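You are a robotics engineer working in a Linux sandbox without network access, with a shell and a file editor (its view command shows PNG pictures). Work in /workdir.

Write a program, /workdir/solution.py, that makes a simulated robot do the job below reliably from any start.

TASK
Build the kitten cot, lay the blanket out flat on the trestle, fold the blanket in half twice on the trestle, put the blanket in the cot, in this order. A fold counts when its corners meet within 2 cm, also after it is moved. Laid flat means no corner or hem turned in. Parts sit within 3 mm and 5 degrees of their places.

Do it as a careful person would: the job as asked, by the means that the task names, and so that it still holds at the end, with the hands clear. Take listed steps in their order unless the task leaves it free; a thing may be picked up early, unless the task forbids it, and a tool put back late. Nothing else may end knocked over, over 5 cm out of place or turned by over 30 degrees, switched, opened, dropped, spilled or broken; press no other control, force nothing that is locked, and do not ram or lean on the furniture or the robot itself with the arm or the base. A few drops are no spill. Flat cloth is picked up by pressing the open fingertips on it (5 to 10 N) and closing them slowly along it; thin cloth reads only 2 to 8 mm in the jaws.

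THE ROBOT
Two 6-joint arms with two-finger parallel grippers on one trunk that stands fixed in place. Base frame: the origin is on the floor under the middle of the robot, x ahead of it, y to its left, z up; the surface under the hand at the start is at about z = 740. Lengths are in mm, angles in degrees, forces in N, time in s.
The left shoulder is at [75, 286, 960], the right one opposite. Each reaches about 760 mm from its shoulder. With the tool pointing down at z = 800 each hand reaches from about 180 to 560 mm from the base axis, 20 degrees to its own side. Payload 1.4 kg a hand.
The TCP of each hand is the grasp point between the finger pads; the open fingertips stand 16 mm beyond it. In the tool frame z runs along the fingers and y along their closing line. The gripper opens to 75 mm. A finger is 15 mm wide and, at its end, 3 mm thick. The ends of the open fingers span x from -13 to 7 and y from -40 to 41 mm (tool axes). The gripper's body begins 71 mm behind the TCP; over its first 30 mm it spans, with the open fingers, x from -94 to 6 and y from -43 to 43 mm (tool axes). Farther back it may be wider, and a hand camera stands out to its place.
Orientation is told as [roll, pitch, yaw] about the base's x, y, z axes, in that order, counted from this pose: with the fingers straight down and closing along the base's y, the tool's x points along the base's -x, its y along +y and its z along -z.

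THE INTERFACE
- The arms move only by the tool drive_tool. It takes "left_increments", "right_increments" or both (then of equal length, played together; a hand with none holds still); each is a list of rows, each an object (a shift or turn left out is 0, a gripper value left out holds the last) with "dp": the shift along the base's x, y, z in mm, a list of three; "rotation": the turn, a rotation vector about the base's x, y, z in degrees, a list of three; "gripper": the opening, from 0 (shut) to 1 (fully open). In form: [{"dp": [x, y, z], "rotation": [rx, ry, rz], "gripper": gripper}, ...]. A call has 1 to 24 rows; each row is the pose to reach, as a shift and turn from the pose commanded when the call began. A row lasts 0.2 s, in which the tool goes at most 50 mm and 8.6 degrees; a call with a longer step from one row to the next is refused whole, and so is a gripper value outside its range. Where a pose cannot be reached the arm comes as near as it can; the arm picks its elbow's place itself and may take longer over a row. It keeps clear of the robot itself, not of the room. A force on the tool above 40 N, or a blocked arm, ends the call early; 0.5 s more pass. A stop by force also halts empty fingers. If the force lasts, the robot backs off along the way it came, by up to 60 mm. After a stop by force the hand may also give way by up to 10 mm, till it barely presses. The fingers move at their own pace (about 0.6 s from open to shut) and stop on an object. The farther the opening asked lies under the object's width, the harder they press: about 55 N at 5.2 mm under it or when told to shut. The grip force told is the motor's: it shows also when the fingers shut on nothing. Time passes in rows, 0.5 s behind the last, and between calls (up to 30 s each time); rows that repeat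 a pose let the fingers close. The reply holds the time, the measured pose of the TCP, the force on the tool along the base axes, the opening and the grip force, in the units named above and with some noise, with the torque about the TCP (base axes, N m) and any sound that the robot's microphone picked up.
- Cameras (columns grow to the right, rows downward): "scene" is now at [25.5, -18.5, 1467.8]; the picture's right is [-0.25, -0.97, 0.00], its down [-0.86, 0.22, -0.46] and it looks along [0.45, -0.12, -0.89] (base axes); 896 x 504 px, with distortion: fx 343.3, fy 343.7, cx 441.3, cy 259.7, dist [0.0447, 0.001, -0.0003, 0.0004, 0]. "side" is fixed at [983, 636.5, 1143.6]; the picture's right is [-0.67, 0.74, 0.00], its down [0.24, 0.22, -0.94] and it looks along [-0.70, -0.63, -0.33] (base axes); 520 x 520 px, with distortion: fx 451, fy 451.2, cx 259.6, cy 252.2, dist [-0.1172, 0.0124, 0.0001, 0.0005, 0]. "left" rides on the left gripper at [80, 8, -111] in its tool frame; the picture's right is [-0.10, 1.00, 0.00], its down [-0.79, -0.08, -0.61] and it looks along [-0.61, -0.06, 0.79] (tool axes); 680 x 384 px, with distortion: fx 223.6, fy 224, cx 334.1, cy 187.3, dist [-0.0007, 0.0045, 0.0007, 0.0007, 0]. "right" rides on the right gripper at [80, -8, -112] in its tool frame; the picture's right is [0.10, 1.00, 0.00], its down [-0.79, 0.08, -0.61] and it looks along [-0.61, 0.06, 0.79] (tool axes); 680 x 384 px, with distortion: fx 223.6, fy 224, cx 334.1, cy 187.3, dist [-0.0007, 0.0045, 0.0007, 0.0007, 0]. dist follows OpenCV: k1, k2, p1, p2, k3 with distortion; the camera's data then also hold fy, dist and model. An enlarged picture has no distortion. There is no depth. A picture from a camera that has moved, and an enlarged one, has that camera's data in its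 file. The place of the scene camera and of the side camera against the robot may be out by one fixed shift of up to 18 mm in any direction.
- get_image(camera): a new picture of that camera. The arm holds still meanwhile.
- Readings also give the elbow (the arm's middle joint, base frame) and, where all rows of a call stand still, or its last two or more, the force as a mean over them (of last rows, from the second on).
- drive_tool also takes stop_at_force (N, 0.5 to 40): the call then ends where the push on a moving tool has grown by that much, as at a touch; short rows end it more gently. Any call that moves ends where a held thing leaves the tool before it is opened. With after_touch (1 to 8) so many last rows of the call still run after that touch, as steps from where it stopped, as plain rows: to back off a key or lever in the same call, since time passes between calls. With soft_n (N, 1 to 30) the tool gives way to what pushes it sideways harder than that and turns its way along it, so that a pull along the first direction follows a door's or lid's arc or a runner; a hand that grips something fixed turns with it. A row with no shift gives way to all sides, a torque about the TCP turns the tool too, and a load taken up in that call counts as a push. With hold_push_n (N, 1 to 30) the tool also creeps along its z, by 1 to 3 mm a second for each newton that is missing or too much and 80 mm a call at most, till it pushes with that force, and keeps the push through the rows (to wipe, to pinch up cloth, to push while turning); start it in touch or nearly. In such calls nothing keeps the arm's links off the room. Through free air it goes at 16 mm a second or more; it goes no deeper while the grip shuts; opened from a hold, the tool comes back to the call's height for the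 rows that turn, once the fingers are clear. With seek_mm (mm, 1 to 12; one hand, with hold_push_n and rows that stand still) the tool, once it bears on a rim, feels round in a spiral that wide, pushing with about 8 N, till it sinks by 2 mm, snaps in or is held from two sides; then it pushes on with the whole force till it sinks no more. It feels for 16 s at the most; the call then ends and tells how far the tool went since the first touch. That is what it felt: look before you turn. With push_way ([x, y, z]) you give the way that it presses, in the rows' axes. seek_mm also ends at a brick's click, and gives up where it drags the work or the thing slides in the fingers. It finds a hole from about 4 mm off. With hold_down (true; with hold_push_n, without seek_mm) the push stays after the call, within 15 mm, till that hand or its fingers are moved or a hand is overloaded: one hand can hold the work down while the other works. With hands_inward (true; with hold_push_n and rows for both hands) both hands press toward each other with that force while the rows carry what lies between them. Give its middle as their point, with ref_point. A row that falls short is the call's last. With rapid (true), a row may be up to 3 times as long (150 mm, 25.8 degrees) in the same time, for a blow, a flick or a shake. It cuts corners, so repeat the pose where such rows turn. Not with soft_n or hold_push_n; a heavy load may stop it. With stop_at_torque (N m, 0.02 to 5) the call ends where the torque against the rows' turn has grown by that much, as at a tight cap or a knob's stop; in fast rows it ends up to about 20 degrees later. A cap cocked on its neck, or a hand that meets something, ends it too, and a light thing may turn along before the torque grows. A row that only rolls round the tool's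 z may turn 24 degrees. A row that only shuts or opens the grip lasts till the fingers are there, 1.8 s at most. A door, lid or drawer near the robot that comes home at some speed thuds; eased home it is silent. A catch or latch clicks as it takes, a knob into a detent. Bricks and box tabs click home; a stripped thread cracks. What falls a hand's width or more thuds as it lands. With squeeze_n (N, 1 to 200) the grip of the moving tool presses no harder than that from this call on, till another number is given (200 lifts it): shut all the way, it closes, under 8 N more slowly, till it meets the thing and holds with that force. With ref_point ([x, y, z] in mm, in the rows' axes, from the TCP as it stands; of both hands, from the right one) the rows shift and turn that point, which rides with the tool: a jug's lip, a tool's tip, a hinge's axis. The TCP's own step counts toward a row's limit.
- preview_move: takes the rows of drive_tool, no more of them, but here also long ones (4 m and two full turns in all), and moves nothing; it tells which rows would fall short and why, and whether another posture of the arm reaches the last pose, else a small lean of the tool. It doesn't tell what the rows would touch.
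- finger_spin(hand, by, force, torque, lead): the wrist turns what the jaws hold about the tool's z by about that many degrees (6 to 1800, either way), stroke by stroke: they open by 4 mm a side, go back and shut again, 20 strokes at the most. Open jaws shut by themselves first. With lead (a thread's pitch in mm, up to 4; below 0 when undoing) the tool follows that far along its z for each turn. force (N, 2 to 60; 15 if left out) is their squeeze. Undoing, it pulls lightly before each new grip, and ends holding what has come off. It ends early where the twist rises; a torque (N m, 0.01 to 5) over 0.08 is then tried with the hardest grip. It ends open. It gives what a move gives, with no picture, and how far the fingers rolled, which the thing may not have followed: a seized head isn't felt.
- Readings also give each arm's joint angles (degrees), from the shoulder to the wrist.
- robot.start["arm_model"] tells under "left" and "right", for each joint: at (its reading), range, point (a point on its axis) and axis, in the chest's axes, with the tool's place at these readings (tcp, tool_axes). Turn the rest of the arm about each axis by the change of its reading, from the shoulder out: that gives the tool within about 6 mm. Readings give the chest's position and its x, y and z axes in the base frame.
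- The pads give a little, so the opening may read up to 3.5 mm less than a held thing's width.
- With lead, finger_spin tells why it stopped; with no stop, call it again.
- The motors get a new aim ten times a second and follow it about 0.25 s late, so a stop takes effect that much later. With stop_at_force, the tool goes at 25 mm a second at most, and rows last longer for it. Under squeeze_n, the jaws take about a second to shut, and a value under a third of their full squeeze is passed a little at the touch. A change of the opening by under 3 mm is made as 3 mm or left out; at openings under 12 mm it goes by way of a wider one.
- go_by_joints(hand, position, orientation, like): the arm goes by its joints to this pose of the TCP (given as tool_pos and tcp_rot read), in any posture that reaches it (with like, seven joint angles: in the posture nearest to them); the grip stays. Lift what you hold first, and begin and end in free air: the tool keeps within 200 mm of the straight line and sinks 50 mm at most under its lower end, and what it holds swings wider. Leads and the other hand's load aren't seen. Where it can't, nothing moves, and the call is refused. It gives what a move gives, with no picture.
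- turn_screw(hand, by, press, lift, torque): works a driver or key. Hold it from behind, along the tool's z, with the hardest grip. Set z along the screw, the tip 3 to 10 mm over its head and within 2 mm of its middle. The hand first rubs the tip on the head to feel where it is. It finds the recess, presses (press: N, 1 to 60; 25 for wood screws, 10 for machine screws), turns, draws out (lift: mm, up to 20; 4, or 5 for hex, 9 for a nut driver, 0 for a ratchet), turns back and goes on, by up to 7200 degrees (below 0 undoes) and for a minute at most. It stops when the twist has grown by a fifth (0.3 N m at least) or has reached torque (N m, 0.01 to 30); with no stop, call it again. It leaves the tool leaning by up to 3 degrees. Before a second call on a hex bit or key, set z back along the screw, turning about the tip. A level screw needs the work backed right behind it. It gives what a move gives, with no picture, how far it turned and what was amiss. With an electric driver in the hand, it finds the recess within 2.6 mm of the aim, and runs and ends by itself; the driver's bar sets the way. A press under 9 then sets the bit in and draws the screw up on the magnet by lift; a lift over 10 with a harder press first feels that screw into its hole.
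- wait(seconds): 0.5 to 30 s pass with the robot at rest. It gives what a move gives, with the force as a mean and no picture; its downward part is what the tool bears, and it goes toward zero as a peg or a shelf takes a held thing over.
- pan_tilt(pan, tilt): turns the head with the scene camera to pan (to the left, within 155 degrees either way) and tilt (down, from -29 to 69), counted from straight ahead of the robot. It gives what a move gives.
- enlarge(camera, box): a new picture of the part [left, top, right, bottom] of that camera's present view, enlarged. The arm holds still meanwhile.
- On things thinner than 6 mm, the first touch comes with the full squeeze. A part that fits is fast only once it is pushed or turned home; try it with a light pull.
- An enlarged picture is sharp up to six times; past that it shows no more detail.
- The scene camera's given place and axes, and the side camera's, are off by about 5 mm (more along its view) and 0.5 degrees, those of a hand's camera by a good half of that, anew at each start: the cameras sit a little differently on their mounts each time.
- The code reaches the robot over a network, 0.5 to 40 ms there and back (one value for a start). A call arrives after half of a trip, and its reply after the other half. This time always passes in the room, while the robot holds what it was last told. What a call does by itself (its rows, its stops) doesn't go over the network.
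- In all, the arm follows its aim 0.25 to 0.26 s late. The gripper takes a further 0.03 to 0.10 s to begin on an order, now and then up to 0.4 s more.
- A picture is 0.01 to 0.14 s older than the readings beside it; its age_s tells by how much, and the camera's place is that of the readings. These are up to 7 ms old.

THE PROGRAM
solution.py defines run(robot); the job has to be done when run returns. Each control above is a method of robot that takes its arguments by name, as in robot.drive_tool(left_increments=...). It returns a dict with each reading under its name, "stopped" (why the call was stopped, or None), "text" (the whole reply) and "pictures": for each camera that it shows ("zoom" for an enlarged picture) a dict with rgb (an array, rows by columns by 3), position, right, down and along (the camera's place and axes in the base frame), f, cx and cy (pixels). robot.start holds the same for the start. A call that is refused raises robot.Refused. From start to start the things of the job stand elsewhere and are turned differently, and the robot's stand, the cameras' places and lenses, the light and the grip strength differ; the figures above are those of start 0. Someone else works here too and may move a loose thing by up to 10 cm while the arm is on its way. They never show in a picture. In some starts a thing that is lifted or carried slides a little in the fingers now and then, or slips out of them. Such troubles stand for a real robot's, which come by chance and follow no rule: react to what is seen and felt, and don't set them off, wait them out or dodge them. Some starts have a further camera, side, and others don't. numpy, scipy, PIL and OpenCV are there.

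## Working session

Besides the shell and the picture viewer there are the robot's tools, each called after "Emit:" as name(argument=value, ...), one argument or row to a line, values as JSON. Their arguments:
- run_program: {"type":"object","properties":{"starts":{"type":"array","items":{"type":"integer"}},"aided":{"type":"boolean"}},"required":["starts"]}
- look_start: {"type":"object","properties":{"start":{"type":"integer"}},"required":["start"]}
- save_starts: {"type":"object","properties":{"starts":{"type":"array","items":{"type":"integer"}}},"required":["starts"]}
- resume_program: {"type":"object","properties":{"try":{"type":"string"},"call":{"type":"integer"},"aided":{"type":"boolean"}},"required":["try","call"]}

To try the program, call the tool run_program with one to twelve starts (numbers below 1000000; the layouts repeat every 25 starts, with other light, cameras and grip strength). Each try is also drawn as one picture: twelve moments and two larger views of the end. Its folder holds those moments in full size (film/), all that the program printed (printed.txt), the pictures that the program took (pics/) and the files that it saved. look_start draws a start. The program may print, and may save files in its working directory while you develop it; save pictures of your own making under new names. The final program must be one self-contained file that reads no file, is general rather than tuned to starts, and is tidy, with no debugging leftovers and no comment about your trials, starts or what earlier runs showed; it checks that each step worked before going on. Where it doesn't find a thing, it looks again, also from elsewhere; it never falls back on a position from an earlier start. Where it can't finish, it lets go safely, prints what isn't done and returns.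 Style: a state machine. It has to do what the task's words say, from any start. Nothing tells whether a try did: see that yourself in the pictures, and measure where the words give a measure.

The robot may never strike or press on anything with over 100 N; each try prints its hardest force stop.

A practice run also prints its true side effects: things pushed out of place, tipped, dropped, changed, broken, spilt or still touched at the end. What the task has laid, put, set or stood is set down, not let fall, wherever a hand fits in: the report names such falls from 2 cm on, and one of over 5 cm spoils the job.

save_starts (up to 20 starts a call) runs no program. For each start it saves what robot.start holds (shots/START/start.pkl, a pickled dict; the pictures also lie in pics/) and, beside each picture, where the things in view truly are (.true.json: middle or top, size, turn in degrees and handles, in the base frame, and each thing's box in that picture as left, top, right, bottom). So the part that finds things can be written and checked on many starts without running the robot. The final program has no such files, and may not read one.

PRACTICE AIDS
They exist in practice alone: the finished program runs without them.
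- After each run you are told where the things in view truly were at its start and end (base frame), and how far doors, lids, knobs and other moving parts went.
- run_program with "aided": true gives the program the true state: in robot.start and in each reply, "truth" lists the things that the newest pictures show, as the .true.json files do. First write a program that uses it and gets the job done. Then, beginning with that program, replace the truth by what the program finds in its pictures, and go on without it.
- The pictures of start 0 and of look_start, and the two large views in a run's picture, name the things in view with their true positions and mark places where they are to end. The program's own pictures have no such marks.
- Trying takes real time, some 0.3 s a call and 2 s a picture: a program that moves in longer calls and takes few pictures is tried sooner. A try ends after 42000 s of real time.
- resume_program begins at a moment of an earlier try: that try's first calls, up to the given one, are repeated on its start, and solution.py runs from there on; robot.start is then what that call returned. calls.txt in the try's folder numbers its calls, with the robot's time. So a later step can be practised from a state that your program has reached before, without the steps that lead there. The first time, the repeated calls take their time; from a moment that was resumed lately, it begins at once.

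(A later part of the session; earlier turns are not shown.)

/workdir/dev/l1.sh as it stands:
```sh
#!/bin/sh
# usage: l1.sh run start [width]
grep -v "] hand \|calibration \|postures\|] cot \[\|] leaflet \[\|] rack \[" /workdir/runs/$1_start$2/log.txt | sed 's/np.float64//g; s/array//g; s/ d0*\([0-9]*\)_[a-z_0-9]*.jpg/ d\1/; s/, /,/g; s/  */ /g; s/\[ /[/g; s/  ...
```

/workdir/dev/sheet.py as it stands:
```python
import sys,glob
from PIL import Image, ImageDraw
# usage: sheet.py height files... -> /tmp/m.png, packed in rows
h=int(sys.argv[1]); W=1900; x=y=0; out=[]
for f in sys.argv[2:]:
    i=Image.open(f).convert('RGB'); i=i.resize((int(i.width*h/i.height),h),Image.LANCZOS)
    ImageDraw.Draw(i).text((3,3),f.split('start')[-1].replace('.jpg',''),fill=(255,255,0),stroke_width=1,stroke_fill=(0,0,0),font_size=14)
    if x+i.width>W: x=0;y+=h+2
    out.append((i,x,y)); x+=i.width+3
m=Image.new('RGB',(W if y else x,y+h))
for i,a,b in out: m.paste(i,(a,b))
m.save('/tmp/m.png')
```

```bash
cd /workdir && sh dev/l1.sh 016 6 200 | tail -7; sh dev/l1.sh 016 4 330 | tail -8;  sh dev/l1.sh 016 10 400 | tail -5; for s in 15 16; do echo == $s; sh dev/l1.sh 016 $s 130 | grep -v "reach\|drag\|view" | sed 's/^[0-9]* //; s/board headboard/H/; s/board footboard/F/' | tac | awk '{print} /meeting/{exit}' | tac | head -32; done; python3 dev/sheet.py 420 runs/016_start6/film/1[01]*.png runs/016_start10/film/11*.png runs/016_start4/film/1[01]*.png
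```

```text
13 21s fetch headboard left 11.83 [-75. -0. 112.] [0.2 0. -1.] 
15 27s board headboard 0.00 [0. 0. 0.] [0. 0. 0.] ERR [-0.9 2.3 0.2] -0.21 d1
17 30s took left 8.70 [0.5 0.2 0.4] 
19 32s board headboard 0.00 [0. 0. 0.] [0. 0. 0.] ERR [1.2 2.7 -0.1] -0.04 d2
19 32s meeting 10.89 [456.9 147.8 859.4] [0.2 -1. 0.] [-0.2 0. 1.] [75. 0. 103.] [-0.7 0. -0.7] 
 # 22 drive_tool 44.0 ['stopped in row 6 (left hand): the held thing left the tool; the commanded pose is now the measured one']
EXC Trouble('a move was stopped: stopped in row 6 (left hand): the held thing left the tool; the commanded pose is now the measured one') [('run',6),('build',377),('pass_on',256),('travel',201),('play
59 108s took left 8.60 [0.3 -0.5 1.7] 
61 110s board headboard 0.99 [-0.8 -2.4 0.2] [0.5 0.2 -0.2] ERR [3.8 3. 4.1] -0.45 d2
61 110s meeting 3.86 [448.5 255.7 1012.] [0.8 0.6 0.3] [-0.6 0.4 0.7] [-90. -0. 49.] [0.9 0. -0.5] 
63 114s board headboard 0.99 [-4.2 -2.1 -3.] [-0.1 0.3 -0.6] ERR [3.8 5.6 2.3] -0.62 d3
 # 65 drive_tool 120.4 ['right hand out of reach,approached as far as the arm can: row 22 (row 22: the arm would meet the other arm; short by 22.0 mm and 1.0 degrees)']
67 121s board headboard 0.98 [0.8 0.6 -0.9] [0.1 0. 0.2] ERR [3.4 6.9 1.4] -0.43 d4
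71 126s took right 0.00 [-38.1 -26.4 7.6] 
EXC Trouble('the other hand missed the headboard') [('run',6),('build',377),('pass_on',263)]
115 182s reach 7.72 
115 182s drag right 0.48 [447.7 -279.4 790.] [0.5 0. -0.9] to [401.6 -429.2 740.] -93.58 
119 194s took right 11.80 [0.7 -1.2 -1.3] 
 # 120 drive_tool 196.3 ['stops so far: 1,the hardest at 40 N','stopped in row 7 (right hand): the force on the tool passed its limit at 40 N (the readings are from after the stop); the commanded pose is now the measured one']
EXC Trouble('a move was stopped: stopped in row 7 (right hand): the force on the tool passed its limit at 40 N (the readings are from after the stop); the commanded pose is now the measured one') [('run',6),('build',372),('bring_within_reach',163),('drag_cot',144),('move',137),('play',111),('_send',133)]
== 15
98s meeting 4.26 [422.1 61.5 898.7] [0.9 0.3 -0.2] [-0.1 0.8 0.6] [-90. -0. 49.] [1. 0. -0.3] 
103s H 0.97 [-0.6 -0.2 -2.5] [0.4 -0.6 -0.2] ERR [2.7 1.9 5.5] -0.21 d3
110s H 0.95 [-0.6 -0.5 -1.3] [-0.1 0.1 -0.2] ERR [2.9 2.7 4.9] -0.25 d4
114s took right 8.50 [-0.1 1.2 2.1] 
123s lookout 5.65 [-460.1 -357.3 225.6] 52.18 -5.24 
131s H 0.74 [6.5 5.8 -6.2] [0.9 -0.4 -0.4] ERR [5.8 4.7 -3.8] -1.30 d5
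131s state [5.7 1.8 79.9 5.7 0.4 79.4] TRUE [0.1 -3.3 83.5] 1.00 1 
132s H 0.72 [1.7 -0.3 0.2] [0.1 -0. -0.5] ERR [5.1 5. -4.] -1.17 d6
134s feet [3.7 -3.7 61.9 1.9 -4.4 93.4] 
134s feet [7.6 -1.2 65.4 5.5 -1.8 98.9] 
135s feet [4.7 0.1 66.3 2.7 0.1 99.3] 
138s H 0.72 [-1.1 -1.8 1.8] [-0.1 0.1 -0.] ERR [4.4 3.2 -3.2] -0.42 d7
138s state [1.5 2.5 52.6 -1.1 0.6 89.6] TRUE [-14.5 -4.3 73.5] 0.00 8 
140s H 0.75 [-1.6 2.3 -2.] [-0.1 0.2 0.4] ERR [5.3 4.9 -4.8] -0.62 d8
141s feet [3.9 1.6 67.7 1.9 3.3 100.8] 
142s feet [3.6 0.7 68. 1.7 1.6 100.5] 
145s H 0.72 [1. -2. 1.8] [0.1 -0.1 -0.4] ERR [4. 3.1 -4.2] -1.14 d9
145s state [2.6 3.4 51. 0.1 -1.9 87.] TRUE [-12.7 -5.7 71.5] 0.00 8 
147s H 0.74 [-1.2 2.9 -2.6] [0.1 0.1 0.1] ERR [6.1 4.6 -4.1] -1.16 d10
148s feet [5.3 1.4 68.2 3.5 -0.1 99.2] 
152s H 0.72 [1. -2.1 2.3] [0. -0.1 -0.1] ERR [5. 3.8 -3.9] -1.30 d11
152s state [5. -0.6 52.4 2.6 -2. 88.2] TRUE [-11.2 -8.1 73.5] 1.00 8 
154s H 0.70 [-0.1 2.6 -2.2] [0.1 0. 0.1] ERR [6. 5.8 -4.6] -0.92 d12
155s feet [5.4 2.3 67.6 3.5 2.8 99.4] 
155s feet [5.4 0.2 64.9 3.5 1.4 96.6] 
159s H 0.70 [0.8 -2.8 1.8] [-0. 0.1 -0.3] ERR [5.4 4.2 -4.] -0.89 d13
159s state [4.7 0.9 50. 2.1 -2. 86.8] TRUE [-11.6 -10.1 73.5] 0.00 8 
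161s H 0.72 [-1.6 -0.4 -1.6] [-0.1 0.2 0.1] ERR [5.8 5.1 -6.1] -1.20 d14
162s feet [4.5 1.3 67.6 2.6 0.7 99.5] 
165s H 0.73 [1.4 -2.7 3.2] [-0.1 0.1 -0.2] ERR [4.9 3.7 -3.8] -1.48 d15
165s state [4.1 -0.7 52.6 2. -3. 86.] TRUE [-11.2 -8.1 72.5] 1.00 7 
167s H 0.72 [0.7 1.9 -2.6] [0.1 0.1 0.] ERR [6.3 5.5 -4.7] -1.23 d16
== 16
178s meeting 4.59 [378.4 33.7 925.] [0.6 0.8 0.] [-0.7 0.5 0.5] [-75. -0. 31.] [0.4 0. -0.9] 
184s F 0.97 [-0.6 2.8 -10.2] [1.6 -6. -0.1] ERR [1.9 -1.6 4.3] 0.04 d14
193s F 0.98 [-2.6 -0.2 -1.2] [0. -0. -0.1] ERR [2.2 -1.3 3.9] -0.11 d15
197s took right 8.20 [1.5 1.1 0.3] 
208s lookout 3.32 [-289. 265.9 218.7] 48.65 -16.88 
217s F 0.80 [7.5 -0.4 18.5] [-0. -5. -0.2] ERR [6.9 -0.5 27.9] -0.07 d16
217s state [6.5 -0.9 104.1 5.6 -1.3 126.] TRUE [-3.7 -0.7 87.] 0.00 5 
219s F 0.57 [-11.3 -0.8 34.] [-0. 1.9 -0.1] ERR [-7.3 -0.9 60.8] -0.21 d17
220s feet [4.6 -0.5 64.7 2.8 -1.6 95.6] 
223s F 0.51 [-2.4 -3.5 45.8] [-0.3 1.1 0.8] ERR [-4.1 -2.8 85.6] 0.65 d18
223s state [11. 1.8 46.6 7.1 0.9 92.] TRUE [-2.2 1. 28.] 0.00 13 
225s F 0.69 [-25.9 -4.4 33.9] [-0.2 -0.8 -0.1] ERR [-16.7 -4.6 73.5] -0.72 d19
225s state [7.1 2.6 75.8 6.9 -0.2 85.5] TRUE [-5.1 1.8 40.] 0.00 19 
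226s F 0.65 [-9.6 -1.1 35.5] [-0. 1.1 -0.2] ERR [-4.7 -1.3 74.9] -0.24 d20
227s feet [4.5 -0.3 64.8 2.6 -0.4 96.6] 
231s F 0.40 [-6.9 -0.4 44.6] [-0. 2.1 0.1] ERR [-5.9 -1.2 86.5] 0.75 d21
231s state [12.6 1.7 48.6 8.4 -0.2 95.7] TRUE [-3.2 1.3 28.] -1.00 13 
233s F 0.50 [-11.3 -1. 34.9] [-0. 1.9 -0.2] ERR [-4.1 -1. 80.1] -0.29 d22
234s feet [6.5 0.4 64.6 4.2 -0.8 99.3] 
237s F 0.42 [-8.5 -1.3 55.5] [-0.1 -8. -0.1] ERR [-15.2 -2. 95.4] 0.11 d23
237s state [12.8 2.5 49.4 9. -0.5 94.1] TRUE [-2.2 1. 28.] -1.00 13 
239s F 0.50 [-10.7 -0.8 35.8] [-0. 2. -0.1] ERR [-2.5 -1.2 80.3] -0.29 d24
240s feet [4.3 -0.8 65.7 2.5 -1.8 97.] 
241s feet [4.7 -0.3 65.9 2.8 -1.4 97.7] 
244s F 0.49 [-12.5 -1.2 45.3] [0. 1.7 -0.2] ERR [-11.1 -2.3 85.7] -0.63 d25
244s state [12.7 2. 49.7 9.2 0.1 92.9] TRUE [-2.2 1. 28.] 0.00 13 
246s F 0.59 [-12.2 -1.3 34.3] [-0.1 3.8 -0.3] ERR [-3.6 -0.3 79.2] -0.23 d26
247s feet [4.5 -0.3 65.2 2.8 -0.3 95.7] 
250s F 0.51 [-6.3 -0.6 44.4] [0. -2.6 0.] ERR [-5.8 -2.2 84.1] -0.11 d27
250s state [4.8 0.6 52. 2.2 0.3 89.2] TRUE [-9.5 1. 29.] 0.00 13 
252s F 0.48 [-10.4 -0.4 36.4] [0. 0.4 0.1] ERR [-3.6 -0.7 79.1] 0.10 d28
253s feet [4.2 1. 65.4 2.4 0.9 96.2] 
```

View /tmp/m.png

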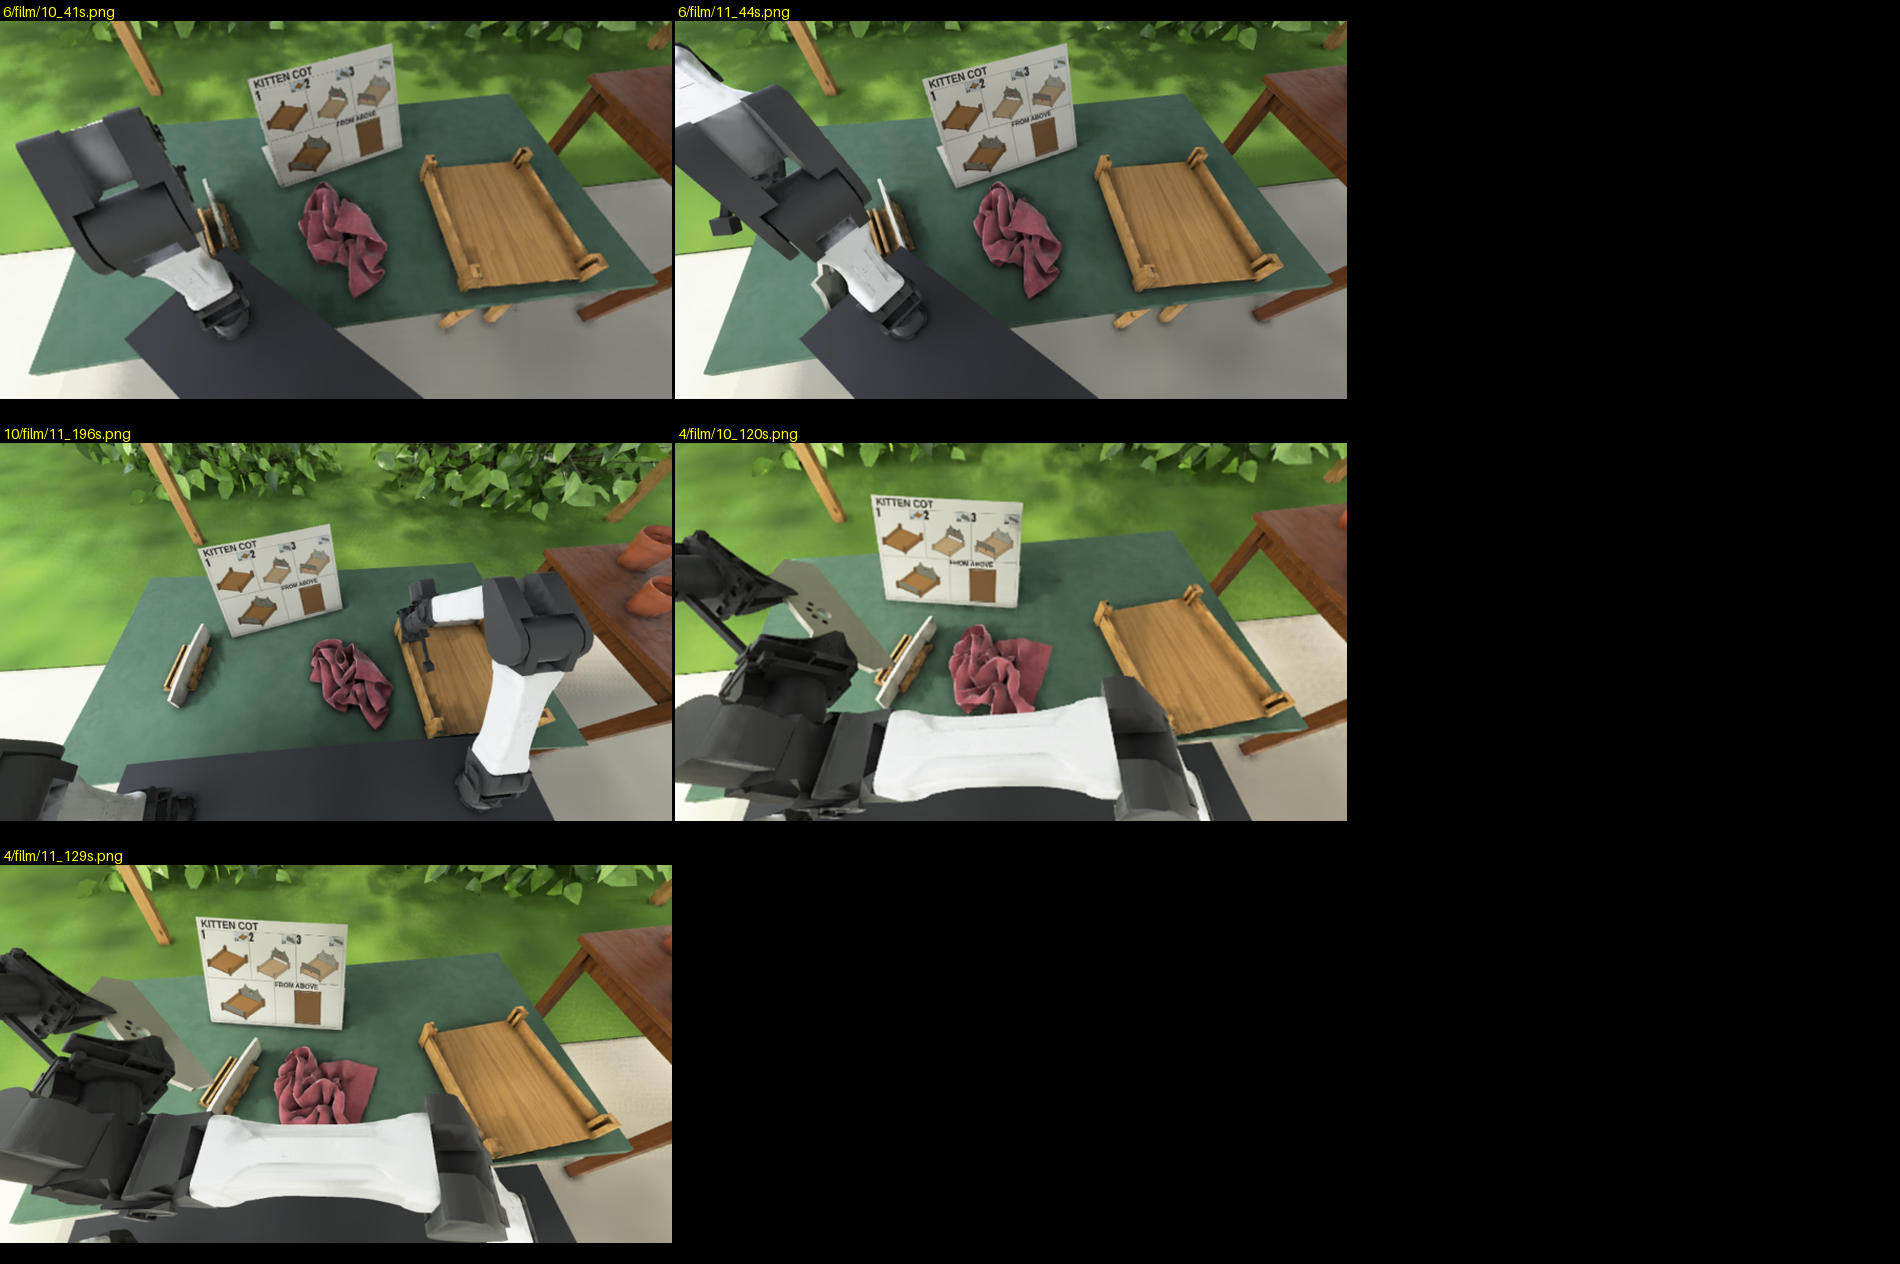

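```bash
cd /workdir && wc -l src/*.py dev/lib.py && cat src/a_base.py src/b_shapes.py src/c_room.py
```

```text
   201 src/a_base.py
   218 src/b_shapes.py
    81 src/c_room.py
   229 src/d_rig.py
   400 src/e_survey.py
    88 src/f_reach.py
   379 src/g_build.py
   174 src/h_cloth.py
   147 dev/lib.py
  1917 total
"""Builds the kitten cot, spreads the blanket, folds it twice and lays it in the cot."""
import itertools

import cv2
import numpy as np
from scipy import ndimage, optimize
from scipy.spatial.transform import Rotation

HANDS = ("left", "right")
SIDE = {"left": 1.0, "right": -1.0}
OTHER = {"left": "right", "right": "left"}
EX, EY, EZ = np.eye(3)
TABLE_Z = 740.0


# ---------------------------------------------------------------- geometry

def unit(v):
    v = np.asarray(v, float)
    return v / np.maximum(np.linalg.norm(v, axis=-1, keepdims=True), 1e-12)


def norm(v):
    return np.linalg.norm(v, axis=-1)


def turn(axis, degrees=1.0):
    return Rotation.from_rotvec(np.radians(degrees) * np.asarray(axis, float)).as_matrix()


def turn_vector(rotation):
    return np.degrees(Rotation.from_matrix(rotation).as_rotvec())


def frame(rotation=np.eye(3), origin=(0, 0, 0)):
    pose = np.zeros(np.broadcast_shapes(np.shape(rotation)[:-2], np.shape(origin)[:-1]) + (4, 4))
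    pose[..., :3, :3], pose[..., :3, 3], pose[..., 3, 3] = rotation, origin, 1.0
    return pose


def shift(x, y=None, z=None):
    return frame(origin=x if y is None else (x, y, z))


def inverse(pose):
    return frame(pose[:3, :3].T, -pose[:3, :3].T @ pose[:3, 3])


def apply(pose, points):
    """Carries points by one pose, or by each pose of a stack."""
    origin = pose[:3, 3] if pose.ndim == 2 else pose[..., None, :3, 3]
    return np.asarray(points, float) @ np.swapaxes(pose[..., :3, :3], -1, -2) + origin


def blend(a, b, share):
    rotation = turn(turn_vector(b[:3, :3] @ a[:3, :3].T), share) @ a[:3, :3]
    return frame(rotation, a[:3, 3] + share * (b[:3, 3] - a[:3, 3]))


def apart(a, b):
    """Distance (mm) and angle (degrees) between two poses."""
    return norm(a[:3, 3] - b[:3, 3]), norm(turn_vector(a[:3, :3] @ b[:3, :3].T))


def heading(v):
    return np.degrees(np.arctan2(v[1], v[0]))


def toward(degrees):
    return np.array([np.cos(np.radians(degrees)), np.sin(np.radians(degrees)), 0.0])


def wrap(degrees):
    return (degrees + 180.0) % 360.0 - 180.0


def at_height(point, z):
    return np.array([point[0], point[1], z], float)


# ---------------------------------------------------------------- arm kinematics

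DOWN = np.diag([-1.0, 1.0, -1.0])
ARM_BASE = {hand: np.array([60.0, 300.0 * SIDE[hand], 960.0]) for hand in HANDS}
SHOULDER, UPPER_ARM, FOREARM, WRIST = 20.0, 264.0, np.hypot(245.0, 60.0), 74.0
FOREARM_KINK = np.degrees(np.arctan2(60.0, 245.0))
WRIST_TO_TCP, TIP = np.array([44.0, 0.0, 166.3]), np.array([0.0, 0.0, 15.5])
JOINT_RANGE = {
    "left": np.array([[-173, 148], [-88, 118], [2, 175], [-88, 88], [-88, 88], [-118, 118.0]]),
    "right": np.array([[-148, 173], [-88, 118], [2, 175], [-88, 88], [-88, 88], [-118, 118.0]]),
}
MOTOR_RANGE = {hand: limits + [(1, -1), (1, -1), (18, -1), (1, -1), (1, -1), (1, -1)]
               for hand, limits in JOINT_RANGE.items()}
MOST_BIAS = np.array([3.0, 4.0, 4.0, 9.0, 9.0, 12.0])


def about(axis, angles):
    """Rotations about one of the three axes, for an array of angles in radians."""
    i, j = (axis + 1) % 3, (axis + 2) % 3
    matrices = np.zeros(np.shape(angles) + (3, 3))
    matrices[..., axis, axis] = 1.0
    matrices[..., i, i] = matrices[..., j, j] = np.cos(angles)
    matrices[..., j, i], matrices[..., i, j] = np.sin(angles), -np.sin(angles)
    return matrices


def arm_points(hand, joints):
    """Shoulder, elbow and the two wrist joints, and the tool's pose, for one posture or many."""
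    swing, shoulder, elbow, wrist, bend, roll = np.moveaxis(np.radians(joints), -1, 0)
    plane = about(2, swing)
    points = [ARM_BASE[hand] + SHOULDER * plane[..., 0]]
    for length, angle in ((UPPER_ARM, shoulder), (FOREARM, shoulder + elbow - np.radians(FOREARM_KINK)),
                          (WRIST, shoulder + elbow + wrist)):
        points.append(points[-1] + length * (plane @ about(1, angle))[..., 2])
    rotation = plane @ about(1, shoulder + elbow + wrist - np.pi) @ about(0, bend) @ about(2, roll) @ DOWN
    return np.stack(points, -2), frame(rotation, points[-1] + rotation @ WRIST_TO_TCP)


def tool_pose(hand, joints):
    return arm_points(hand, joints)[1]


def tip(poses):
    return poses[..., :3, 3] + poses[..., :3, :3] @ TIP


def solve_arm(hand, poses):
    """Joint angles for one tool pose or many, and the slack (degrees) to the nearest limit."""
    rotation = poses[..., :3, :3]
    x, y, z = np.moveaxis(poses[..., :3, 3] - rotation @ WRIST_TO_TCP - ARM_BASE[hand], -1, 0)
    swing = np.arctan2(y, x)
    c, s = np.cos(swing)[..., None], np.sin(swing)[..., None]
    m = rotation @ DOWN
    ahead, across = c * m[..., 0, :] + s * m[..., 1, :], c * m[..., 1, :] - s * m[..., 0, :]
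    pitch = np.arctan2(ahead[..., 2], m[..., 2, 2])
    bend = -np.arcsin(np.clip(across[..., 2], -1, 1))
    roll = np.arctan2(across[..., 0], across[..., 1])
    out, up = np.hypot(x, y) - SHOULDER + WRIST * np.sin(pitch), z + WRIST * np.cos(pitch)
    span = np.hypot(out, up)
    knee = np.arccos(np.clip((span ** 2 - UPPER_ARM ** 2 - FOREARM ** 2) / (2 * UPPER_ARM * FOREARM), -1, 1))
    shoulder = np.arctan2(out, up) - np.arctan2(FOREARM * np.sin(knee), UPPER_ARM + FOREARM * np.cos(knee))
    elbow = knee + np.radians(FOREARM_KINK)
    joints = np.degrees(np.stack([swing, shoulder, elbow, pitch + np.pi - shoulder - elbow, bend, roll], -1))
    limits = JOINT_RANGE[hand]
    slack = np.minimum(joints - limits[:, 0], limits[:, 1] - joints).min(-1)
    return joints, np.minimum(slack, (UPPER_ARM + FOREARM - span) / 2.0)


# ---------------------------------------------------------------- pictures

class Picture:
    """A picture with its camera: maps between pixels and the base frame."""

    def __init__(self, data, gains=(1.0, 1.0, 1.0), correction=np.eye(4)):
        self.rgb = np.asarray(data["rgb"], np.float32) * np.float32(gains)
        axes = Rotation.from_matrix(np.array([data["right"], data["down"], data["along"]]).T)
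        self.pose = correction @ frame(axes.as_matrix(), data["position"])
        self.focal = np.array([data["f"], data.get("fy", data["f"])], float)
        self.middle = np.array([data["cx"], data["cy"]], float)
        self.lens = np.array(data.get("dist", np.zeros(5)), float)
        self.size = np.array(self.rgb.shape[1::-1])
        self.hidden = np.zeros(self.rgb.shape[:2], bool)

    @property
    def eye(self):
        return self.pose[:3, 3]

    def _distort(self, p):
        k1, k2, p1, p2, k3 = self.lens
        x, y = p[..., 0], p[..., 1]
        r2 = x * x + y * y
        gain = 1 + r2 * (k1 + r2 * (k2 + r2 * k3))
        return np.stack([x * gain + 2 * p1 * x * y + p2 * (r2 + 2 * x * x),
                         y * gain + 2 * p2 * x * y + p1 * (r2 + 2 * y * y)], -1)

    def pixels(self, points):
        local = (np.asarray(points, float) - self.eye) @ self.pose[:3, :3]
        flat = local[..., :2] / np.maximum(local[..., 2], 0.2 * norm(local[..., :2]) + 1e-6)[..., None]
        return (self._distort(flat) if self.lens.any() else flat) * self.focal + self.middle

    def rays(self, pixels):
        seen = flat = (np.asarray(pixels, float) - self.middle) / self.focal
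        for _ in range(8 if self.lens.any() else 0):
            flat = flat + 0.9 * (seen - self._distort(flat))
        return unit(np.concatenate([flat, np.ones(flat.shape[:-1] + (1,))], -1) @ self.pose[:3, :3].T)

    def on_level(self, pixels, z):
        rays = self.rays(pixels)
        return self.eye + rays * ((z - self.eye[2]) / np.minimum(rays[..., 2], -1e-3))[..., None]

    def shows(self, pixels, margin=0):
        return np.all((pixels >= margin) & (pixels <= self.size - 1 - margin), -1)


def sample(image, pixels):
    """Values of an image at fractional pixels of any shape; zero outside."""
    flat = np.asarray(pixels, np.float32).reshape(-1, 2)
    count = len(flat)
    flat = np.concatenate([flat, np.zeros((1024 - count % 1024, 2), np.float32)]).reshape(-1, 1024, 2)
    values = cv2.remap(image, flat, None, cv2.INTER_LINEAR)
    return values.reshape((-1,) + image.shape[2:])[:count].reshape(np.shape(pixels)[:-1] + image.shape[2:])


# ---------------------------------------------------------------- rigid shapes and their outlines

def block(xs, ys, zs):
    return np.array(list(itertools.product(xs, ys, zs)), float)


def plate(outline, thickness=9.0):
    return np.array([(x, y, z) for x, z in outline for y in (-thickness / 2, thickness / 2)], float)


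def mirrored(outline):
    return list(outline) + [(-x, z) for x, z in outline]


COT_FLOOR, POST_TOP, SLOT_Y, BOARD_HALF = 28.0, 85.0, 172.0, 134.0
COT = [block((-136, 136), (-188, 188), (20, COT_FLOOR))] + [
    part * (sx, sy, 1) for sx in (-1, 1) for sy in (-1, 1) for part in (
        block((136, 147), (0, 157), (12, 59)), block((135.5, 149), (156.5, 188), (0, POST_TOP)),
        block((125.5, 136), (156.5, 166), (COT_FLOOR, POST_TOP)),
        block((125.5, 136), (178, 188), (COT_FLOOR, POST_TOP)))]
COT_BOXES = [block((-136, 136), (-188, 188), (0, COT_FLOOR))] + [
    part * (sx, 1, 1) for sx in (-1, 1) for part in (
        block((136, 147), (-157, 157), (0, 59)), block((125.5, 149), (156.5, 188), (0, POST_TOP)),
        block((125.5, 149), (-188, -156.5), (0, POST_TOP)))]
COT_RIM = np.r_[block((-149, 149), np.linspace(-188, 188, 9), [20]), block(np.linspace(-149, 149, 7), (-188, 188), [20])]
BOARDS = {
    "headboard": [plate(mirrored([(133, 0), (134, 5), (134, 61), (84.5, 111), (41, 114), (0, 115.5)]))]
    + [plate([(84.5 * s, 111), (75 * s, 149), (41 * s, 114), (60 * s, 100)]) for s in (-1, 1)],
    "footboard": [plate(mirrored([(133, 0), (134, 5), (134, 61), (67, 67.5), (0, 70)]))],
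}
PAW = np.array([0.0, 0.0, 72.0])
SEATS = {"headboard": shift(0, SLOT_Y, COT_FLOOR), "footboard": shift(0, -SLOT_Y, COT_FLOOR)}
RACK = block((-80, 80), (-47, 47), (0, 26))
RACK_SLOT = {"headboard": shift(0, 25, 6), "footboard": shift(0, -25, 6)}
LEAFLET = [np.array([(x, y, z) for x in (-210, 210) for y, z in ((0, 0), (3, 0), (133, 265), (136, 265))], float)]


def gripper_shape(hand, gap):
    """The finger ends and the hand camera, and the parts of the hand that may hide them."""
    inner, side = gap / 2 + 0.3, SIDE[hand]
    levels = ((15.4, -5.6, 2.1), (-12.6, -29.4, 7.5), (-28.6, -43.1, 14.5))
    parts = [np.array([(x, s * y, z) for z, back, thickness in pair for x in (back, 5.9)
                       for y in (inner, inner + thickness)])
             for s in (-1, 1) for pair in zip(levels, levels[1:])]
    along, right = unit([-0.61, -0.061 * side, 0.79]), unit([-0.1 * side, 0.995, 0])
    parts.append(block(*[(-10.1, 10.1)] * 3) @ [right, np.cross(along, right), along] + (86.5, 8.2 * side, -121.6))
    rest = [block((-96, 6), (s * inner, s * (inner + 18)), (-55, -27)) for s in (-1, 1)]
    rest += [block((-98, 8), (-inner - 24, inner + 24), (-78, -50)), block((-92, -10), (-33, 33), (-230, -70)),
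             block((-20, 72), (5 * side - 7, 5 * side + 7), (-128, -112))]
    return parts, rest


def tints(rgb, blur=0.8):
    """Log ratios of red and of blue to green, which shade hardly changes."""
    logs = np.log(cv2.GaussianBlur(rgb.astype(np.float32), (0, 0), blur) + 6.0)
    return logs[..., 0] - logs[..., 1], logs[..., 2] - logs[..., 1]


def wooden(picture):
    red, blue = tints(picture.rgb)
    return np.clip(np.minimum(red, -0.1 - blue + np.maximum(0.3 - red, 0)) / 0.5, -0.5, 0.5)


def colourless(picture):
    red, blue = tints(picture.rgb)
    return -np.clip(np.hypot(red - 0.01, 0.5 * (blue + 0.05)) / 0.24, 0.0, 1.0)


def dark_grey(picture):
    plain, light = colourless(picture), cv2.GaussianBlur(picture.rgb[..., 1], (0, 0), 0.8)
    level = np.percentile(light[plain >= np.percentile(plain, 85)], 50)
    return np.minimum(plain, -np.clip((light / level - 1.4) / 0.8, 0.0, 1.0))


def looks(picture):
    """Tints and brightness together, for a grey thing before any background."""
    red, blue = tints(picture.rgb)
    return np.dstack([red, 0.7 * blue, 0.6 * np.log(cv2.GaussianBlur(picture.rgb[..., 1], (0, 0), 0.8) + 20)])


def hull_of(picture, points):
    pixels = np.clip(picture.pixels(points), -1e4, 1e4)
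    order = cv2.convexHull(pixels.astype(np.float32), returnPoints=False).ravel()
    return order, pixels[order]


def within(hull, pixels, margin=0.0):
    edges = np.roll(hull, -1, 0) - hull
    normals = unit(np.stack([edges[:, 1], -edges[:, 0]], 1))
    return (pixels @ normals.T - (hull * normals).sum(1)).max(1) <= margin


def outline(picture, parts, pose, covers=(), spacing=4.0):
    """Points on the visible silhouette of convex parts: in the shape, in the picture, and normals."""
    hulls = [hull_of(picture, apply(pose, part)) for part in parts]
    points, normals = [np.zeros((0, 3))], [np.zeros((0, 2))]
    for part, (order, hull) in zip(parts, hulls):
        for a, b, edge in zip(part[order], part[np.roll(order, -1)], np.roll(hull, -1, 0) - hull):
            count = min(int(norm(edge) / spacing), 300)
            points.append(a + np.outer((np.arange(count) + 0.5) / max(count, 1), b - a))
            normals.append(np.tile(unit([edge[1], -edge[0]]), (count, 1)))
    points, normals = np.concatenate(points), np.concatenate(normals)
    pixels = picture.pixels(apply(pose, points))
    keep = picture.shows(pixels, 3) & (sample(picture.hidden.view(np.uint8), pixels) == 0)
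    for _, hull in hulls:
        keep &= ~within(hull, pixels + 2.0 * normals)
    for cover in covers:
        keep &= ~within(hull_of(picture, cover)[1], pixels, 3.0)
    return points[keep], pixels[keep], normals[keep]


def contrast(image, pixels, normals, width=1.5):
    """The step in an image from outside an outline to inside; for looks, any step that has grey inside."""
    inside = sample(image, pixels - width * normals)
    step = inside - sample(image, pixels + width * normals)
    if image.ndim == 2:
        return step
    size = norm(ndimage.uniform_filter1d(step, 5, axis=0))
    return size / (size + 0.05) * np.clip(1.6 - norm(inside[..., :2] - (0.02, -0.04)) / 0.2, 0, 1) - 0.15


def best_offset(image, pixels, normals, reach):
    """The shift of an outline in the picture that gives it the most contrast."""
    step = max(1.0, reach / 14.0)
    grid = np.mgrid[-reach:reach + 1:step, -reach:reach + 1:step].reshape(2, -1).T
    some = slice(None, None, max(1, len(pixels) // 200))
    scores = contrast(cv2.GaussianBlur(image, (0, 0), 0.6 * step), pixels[some, None] + grid,
                      normals[some, None], 1.0 + step).mean(0)
    return grid[np.argmax(scores * (1 - 0.1 * (norm(grid) / reach) ** 2))]


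def nearest_edges(image, pixels, normals, reach):
    """Distance along each normal to the best edge, and its strength."""
    steps = np.arange(-np.ceil(reach) - 1, np.ceil(reach) + 2)
    response = contrast(image, pixels[:, None] + steps[:, None] * normals[:, None], normals[:, None])
    best = 1 + np.argmax((response * (1 - 0.4 * (steps / steps[-1]) ** 2))[:, 1:-1], 1)
    before, peak, after = (response[np.arange(len(best)), best + i] for i in (-1, 0, 1))
    fraction = np.clip(0.5 * (after - before) / np.maximum(2 * peak - before - after, 1e-3), -1, 1)
    return steps[best] + fraction, peak


def fit_shape(views, pose, reaches, loose, covers=()):
    """Refines a shape's pose on its outline in views of (picture, image, parts).

    reaches (mm) say how far off it may be in each round, loose its spread in degrees and mm (own axes).
    Gives the pose and the share of the outline that lies on an edge.
    """
    centre = np.concatenate(views[0][2]).mean(0)
    spread = np.concatenate([np.broadcast_to(s, 3) for s in loose])

    def moved(change):
        return pose @ frame(turn(change[:3]), centre + change[3:]) @ shift(-centre)

    change, support = np.zeros(6), 0.0
    for stage, share in enumerate((0.5, 0.35, 0.2, 0.1, 0.05, 0.0)):
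        matches = []
        for picture, image, parts in views:
            points, pixels, normals = outline(picture, parts, moved(change), covers)
            if len(points) < 10:
                continue
            span = reaches[0] * picture.focal[0] / norm(apply(pose, centre) - picture.eye)
            if stage == 0:
                pixels = pixels + best_offset(image, pixels, normals, span)
            offsets, strength = nearest_edges(image, pixels, normals, 2.0 + share * span)
            weights = np.clip((strength - 0.1) / 0.3, 0, 1) * picture.shows(pixels, 3)
            matches.append((picture, points, pixels + offsets[:, None] * normals, normals, weights))
        if not matches:
            return pose, 0.0

        def misses(trial):
            placed = moved(trial)
            return np.concatenate([((picture.pixels(apply(placed, points)) - goals) * normals).sum(1)
                                   for picture, points, goals, normals, _ in matches])

        weights = np.concatenate([match[-1] for match in matches])
        for softness in (8.0, 4.0, 2.0, 1.0, 1.0) if stage else (100.0, 16.0, 8.0, 4.0, 2.0):
            miss = misses(change)
            slopes = np.stack([(misses(change + 0.01 * step) - miss) / 0.01 for step in np.eye(6)], 1)
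            weighted = slopes.T * (0.2 * weights / (1 + (miss / softness) ** 2))
            change -= np.linalg.solve(weighted @ slopes + np.diag(spread ** -2.0),
                                      weighted @ miss + change / spread ** 2)
        support = np.mean((weights > 0.3) & (np.abs(misses(change)) < 1.5))
    return fit_shape(views, moved(change), reaches[1:], loose, covers) if reaches[1:] else (moved(change), support)


def fill(picture, solids, scale=1.0):
    """The pixels that convex solids take up."""
    mask = np.zeros((picture.size[::-1] * scale).astype(int), np.uint8)
    for solid in solids:
        cv2.fillConvexPoly(mask, (hull_of(picture, solid)[1] * scale * 8).astype(np.int32), 1, shift=3)
    return mask.view(bool)


def search_shape(picture, parts, evidence, places, yaws):
    """The standing pose in which a shape covers the most evidence, and the mean evidence there."""
    rng = np.random.default_rng(0)
    sizes = np.array([np.prod(np.sort(np.ptp(part, axis=0))[1:]) for part in parts])
    inner = np.array([rng.dirichlet(np.full(len(parts[i]), 0.15)) @ parts[i]
                      for i in rng.choice(len(parts), 50, p=sizes / sizes.sum())])
    soft = cv2.GaussianBlur(evidence, (0, 0), 1.5)
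    scores = np.array([sample(soft, picture.pixels(places[:, None] + inner @ turn(EZ, yaw).T)).mean(1)
                       for yaw in yaws])

    def placed(guess):
        return frame(turn(EZ, guess[2] / 2), at_height(guess, TABLE_Z))

    def covered(guess):
        return evidence[fill(picture, [apply(placed(guess), part) for part in parts])]

    rows, columns = np.unravel_index(np.argsort(-scores, axis=None)[:300], scores.shape)
    guesses = sorted((np.r_[places[j, :2], 2 * yaws[i]] for i, j in zip(rows, columns)),
                     key=lambda guess: -covered(guess).sum())
    best = min((optimize.minimize(lambda guess: -covered(guess).sum(), guess, method="Nelder-Mead", options={
        "initial_simplex": guess + np.r_[np.zeros((1, 3)), 15 * np.eye(3)], "xatol": 0.5, "fatol": 5, "maxfev": 150})
        for guess in guesses[:12:3]), key=lambda result: result.fun).x
    return placed(best), covered(best).sum() / max(len(covered(best)), 1)


# ---------------------------------------------------------------- clearances

class Boxes:
    """A set of obstacles, each given as a pose and the points that it spans there."""

    def __init__(self, items):
        self.items = list(items)

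    def __add__(self, other):
        return Boxes(self.items + other.items)

    def distance(self, points):
        nearest = np.full(np.shape(points)[:-1], 1e3)
        for pose, corners in self.items:
            low, high = corners.min(0), corners.max(0)
            beyond = np.abs(apply(inverse(pose), points) - (low + high) / 2) - (high - low) / 2
            nearest = np.minimum(nearest, norm(np.maximum(beyond, 0)) + np.minimum(beyond.max(-1), 0))
        return nearest

    def solids(self):
        return [apply(pose, corners) for pose, corners in self.items]


BEAM = block((-100, 160), (-402, 402), (840, 900))
BODY = Boxes((np.eye(4), part) for part in (block((-100, 170), (-412, 412), (830, 910)),
                                            block((-90, 0), (-45, 45), (0, 1600)),
                                            block((-90, 80), (-80, 100), (1430, 1600))))
TABLE_TOP = Boxes([(np.eye(4), block((-2000, 2000), (-2000, 2000), (0, TABLE_Z)))])
FINGER_BALLS = np.array([(0, 2, 11, 5), (-5, 3, -2, 8), (-5, 6, -24, 11), (-28, 5, -20, 9),
                         (-8, 11, -48, 14), (-45, 11, -46, 14), (-82, 11, -52, 14)], float)
HAND_BALLS = np.array([(-15, 25, -78, 22), (-15, -25, -78, 22), (-73, 25, -80, 25), (-73, -25, -80, 25),
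                       (-44, 0, -115, 34), (-50, 0, -166, 44), (86, 0, -120, 22), (40, 0, -120, 12)], float)
LINK_BALLS = np.array([(0, 0.25, 0, 36), (0, 0.45, 0, 36), (0, 0.65, 0, 38), (0, 0.83, 0, 43), (1, 0, 0, 48),
                       (1, 0.14, 30, 48), (1, 0.28, 48, 52), (1, 0.47, 35, 40), (1, 0.65, 22, 33),
                       (1, 0.82, 11, 33), (2, 0, 0, 45), (2, 0.85, 45, 34)])


def hand_balls(gap):
    return np.concatenate([HAND_BALLS] + [(FINGER_BALLS + (0, gap / 2, 0, 0)) * (1, s, 1, 1) for s in (-1, 1)])


def arm_balls(hand, joints, gap=75.0, load=(), fingers=True):
    """Centres and radii of balls that cover the arm, its hand and a load (balls in the tool's frame)."""
    points, pose = arm_points(hand, joints)
    local = np.r_[hand_balls(gap) if fingers else HAND_BALLS, np.reshape(load, (-1, 4))]
    link, share = LINK_BALLS[:, 0].astype(int), LINK_BALLS[:, 1:2]
    spans = np.diff(points, axis=-2)[..., link, :]
    crooks = np.cross(unit(spans), about(2, np.radians(joints[..., :1]))[..., 1])
    centres = points[..., link, :] + share * spans + LINK_BALLS[:, 2:3] * crooks
    return np.concatenate([centres, apply(pose, local[:, :3])], -2), np.r_[LINK_BALLS[:, 3], local[:, 3]]


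def clearance(balls, boxes):
    return (boxes.distance(balls[0]) - balls[1]).min(-1)


def between(first, second):
    """The least distance between two sets of balls."""
    distances = norm(first[0][..., :, None, :] - second[0][..., None, :, :])
    return (distances - first[1][:, None] - second[1]).min((-1, -2))


def sight(eye, points, balls):
    """For each point, by how much the line of sight to it passes the balls."""
    rays, centres = unit(points - eye), balls[0] - eye
    along = np.clip(rays @ np.swapaxes(centres, -1, -2), 40, norm(points - eye)[..., None])
    return (norm(centres[..., None, :, :] - along[..., None] * rays[..., None, :]) - balls[1]).min(-1)


def shade(picture, balls, grow=0.0):
    """The pixels that balls hide."""
    mask = np.zeros(picture.size[::-1], np.uint8)
    ahead = (balls[0] - picture.eye) @ picture.pose[:3, 2] > balls[1] + grow + 10
    for centre, radius in zip(balls[0][ahead], balls[1][ahead]):
        ray = unit(centre - picture.eye)
        across = unit(np.cross(ray, picture.pose[:3, 0] + 0.01))
        rim = Rotation.from_rotvec(np.outer(np.arange(12) * np.pi / 6, ray)).apply(across * (radius + grow))
        cv2.fillConvexPoly(mask, hull_of(picture, centre + rim)[1].astype(np.int32), 1)
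    return mask.view(bool)
```

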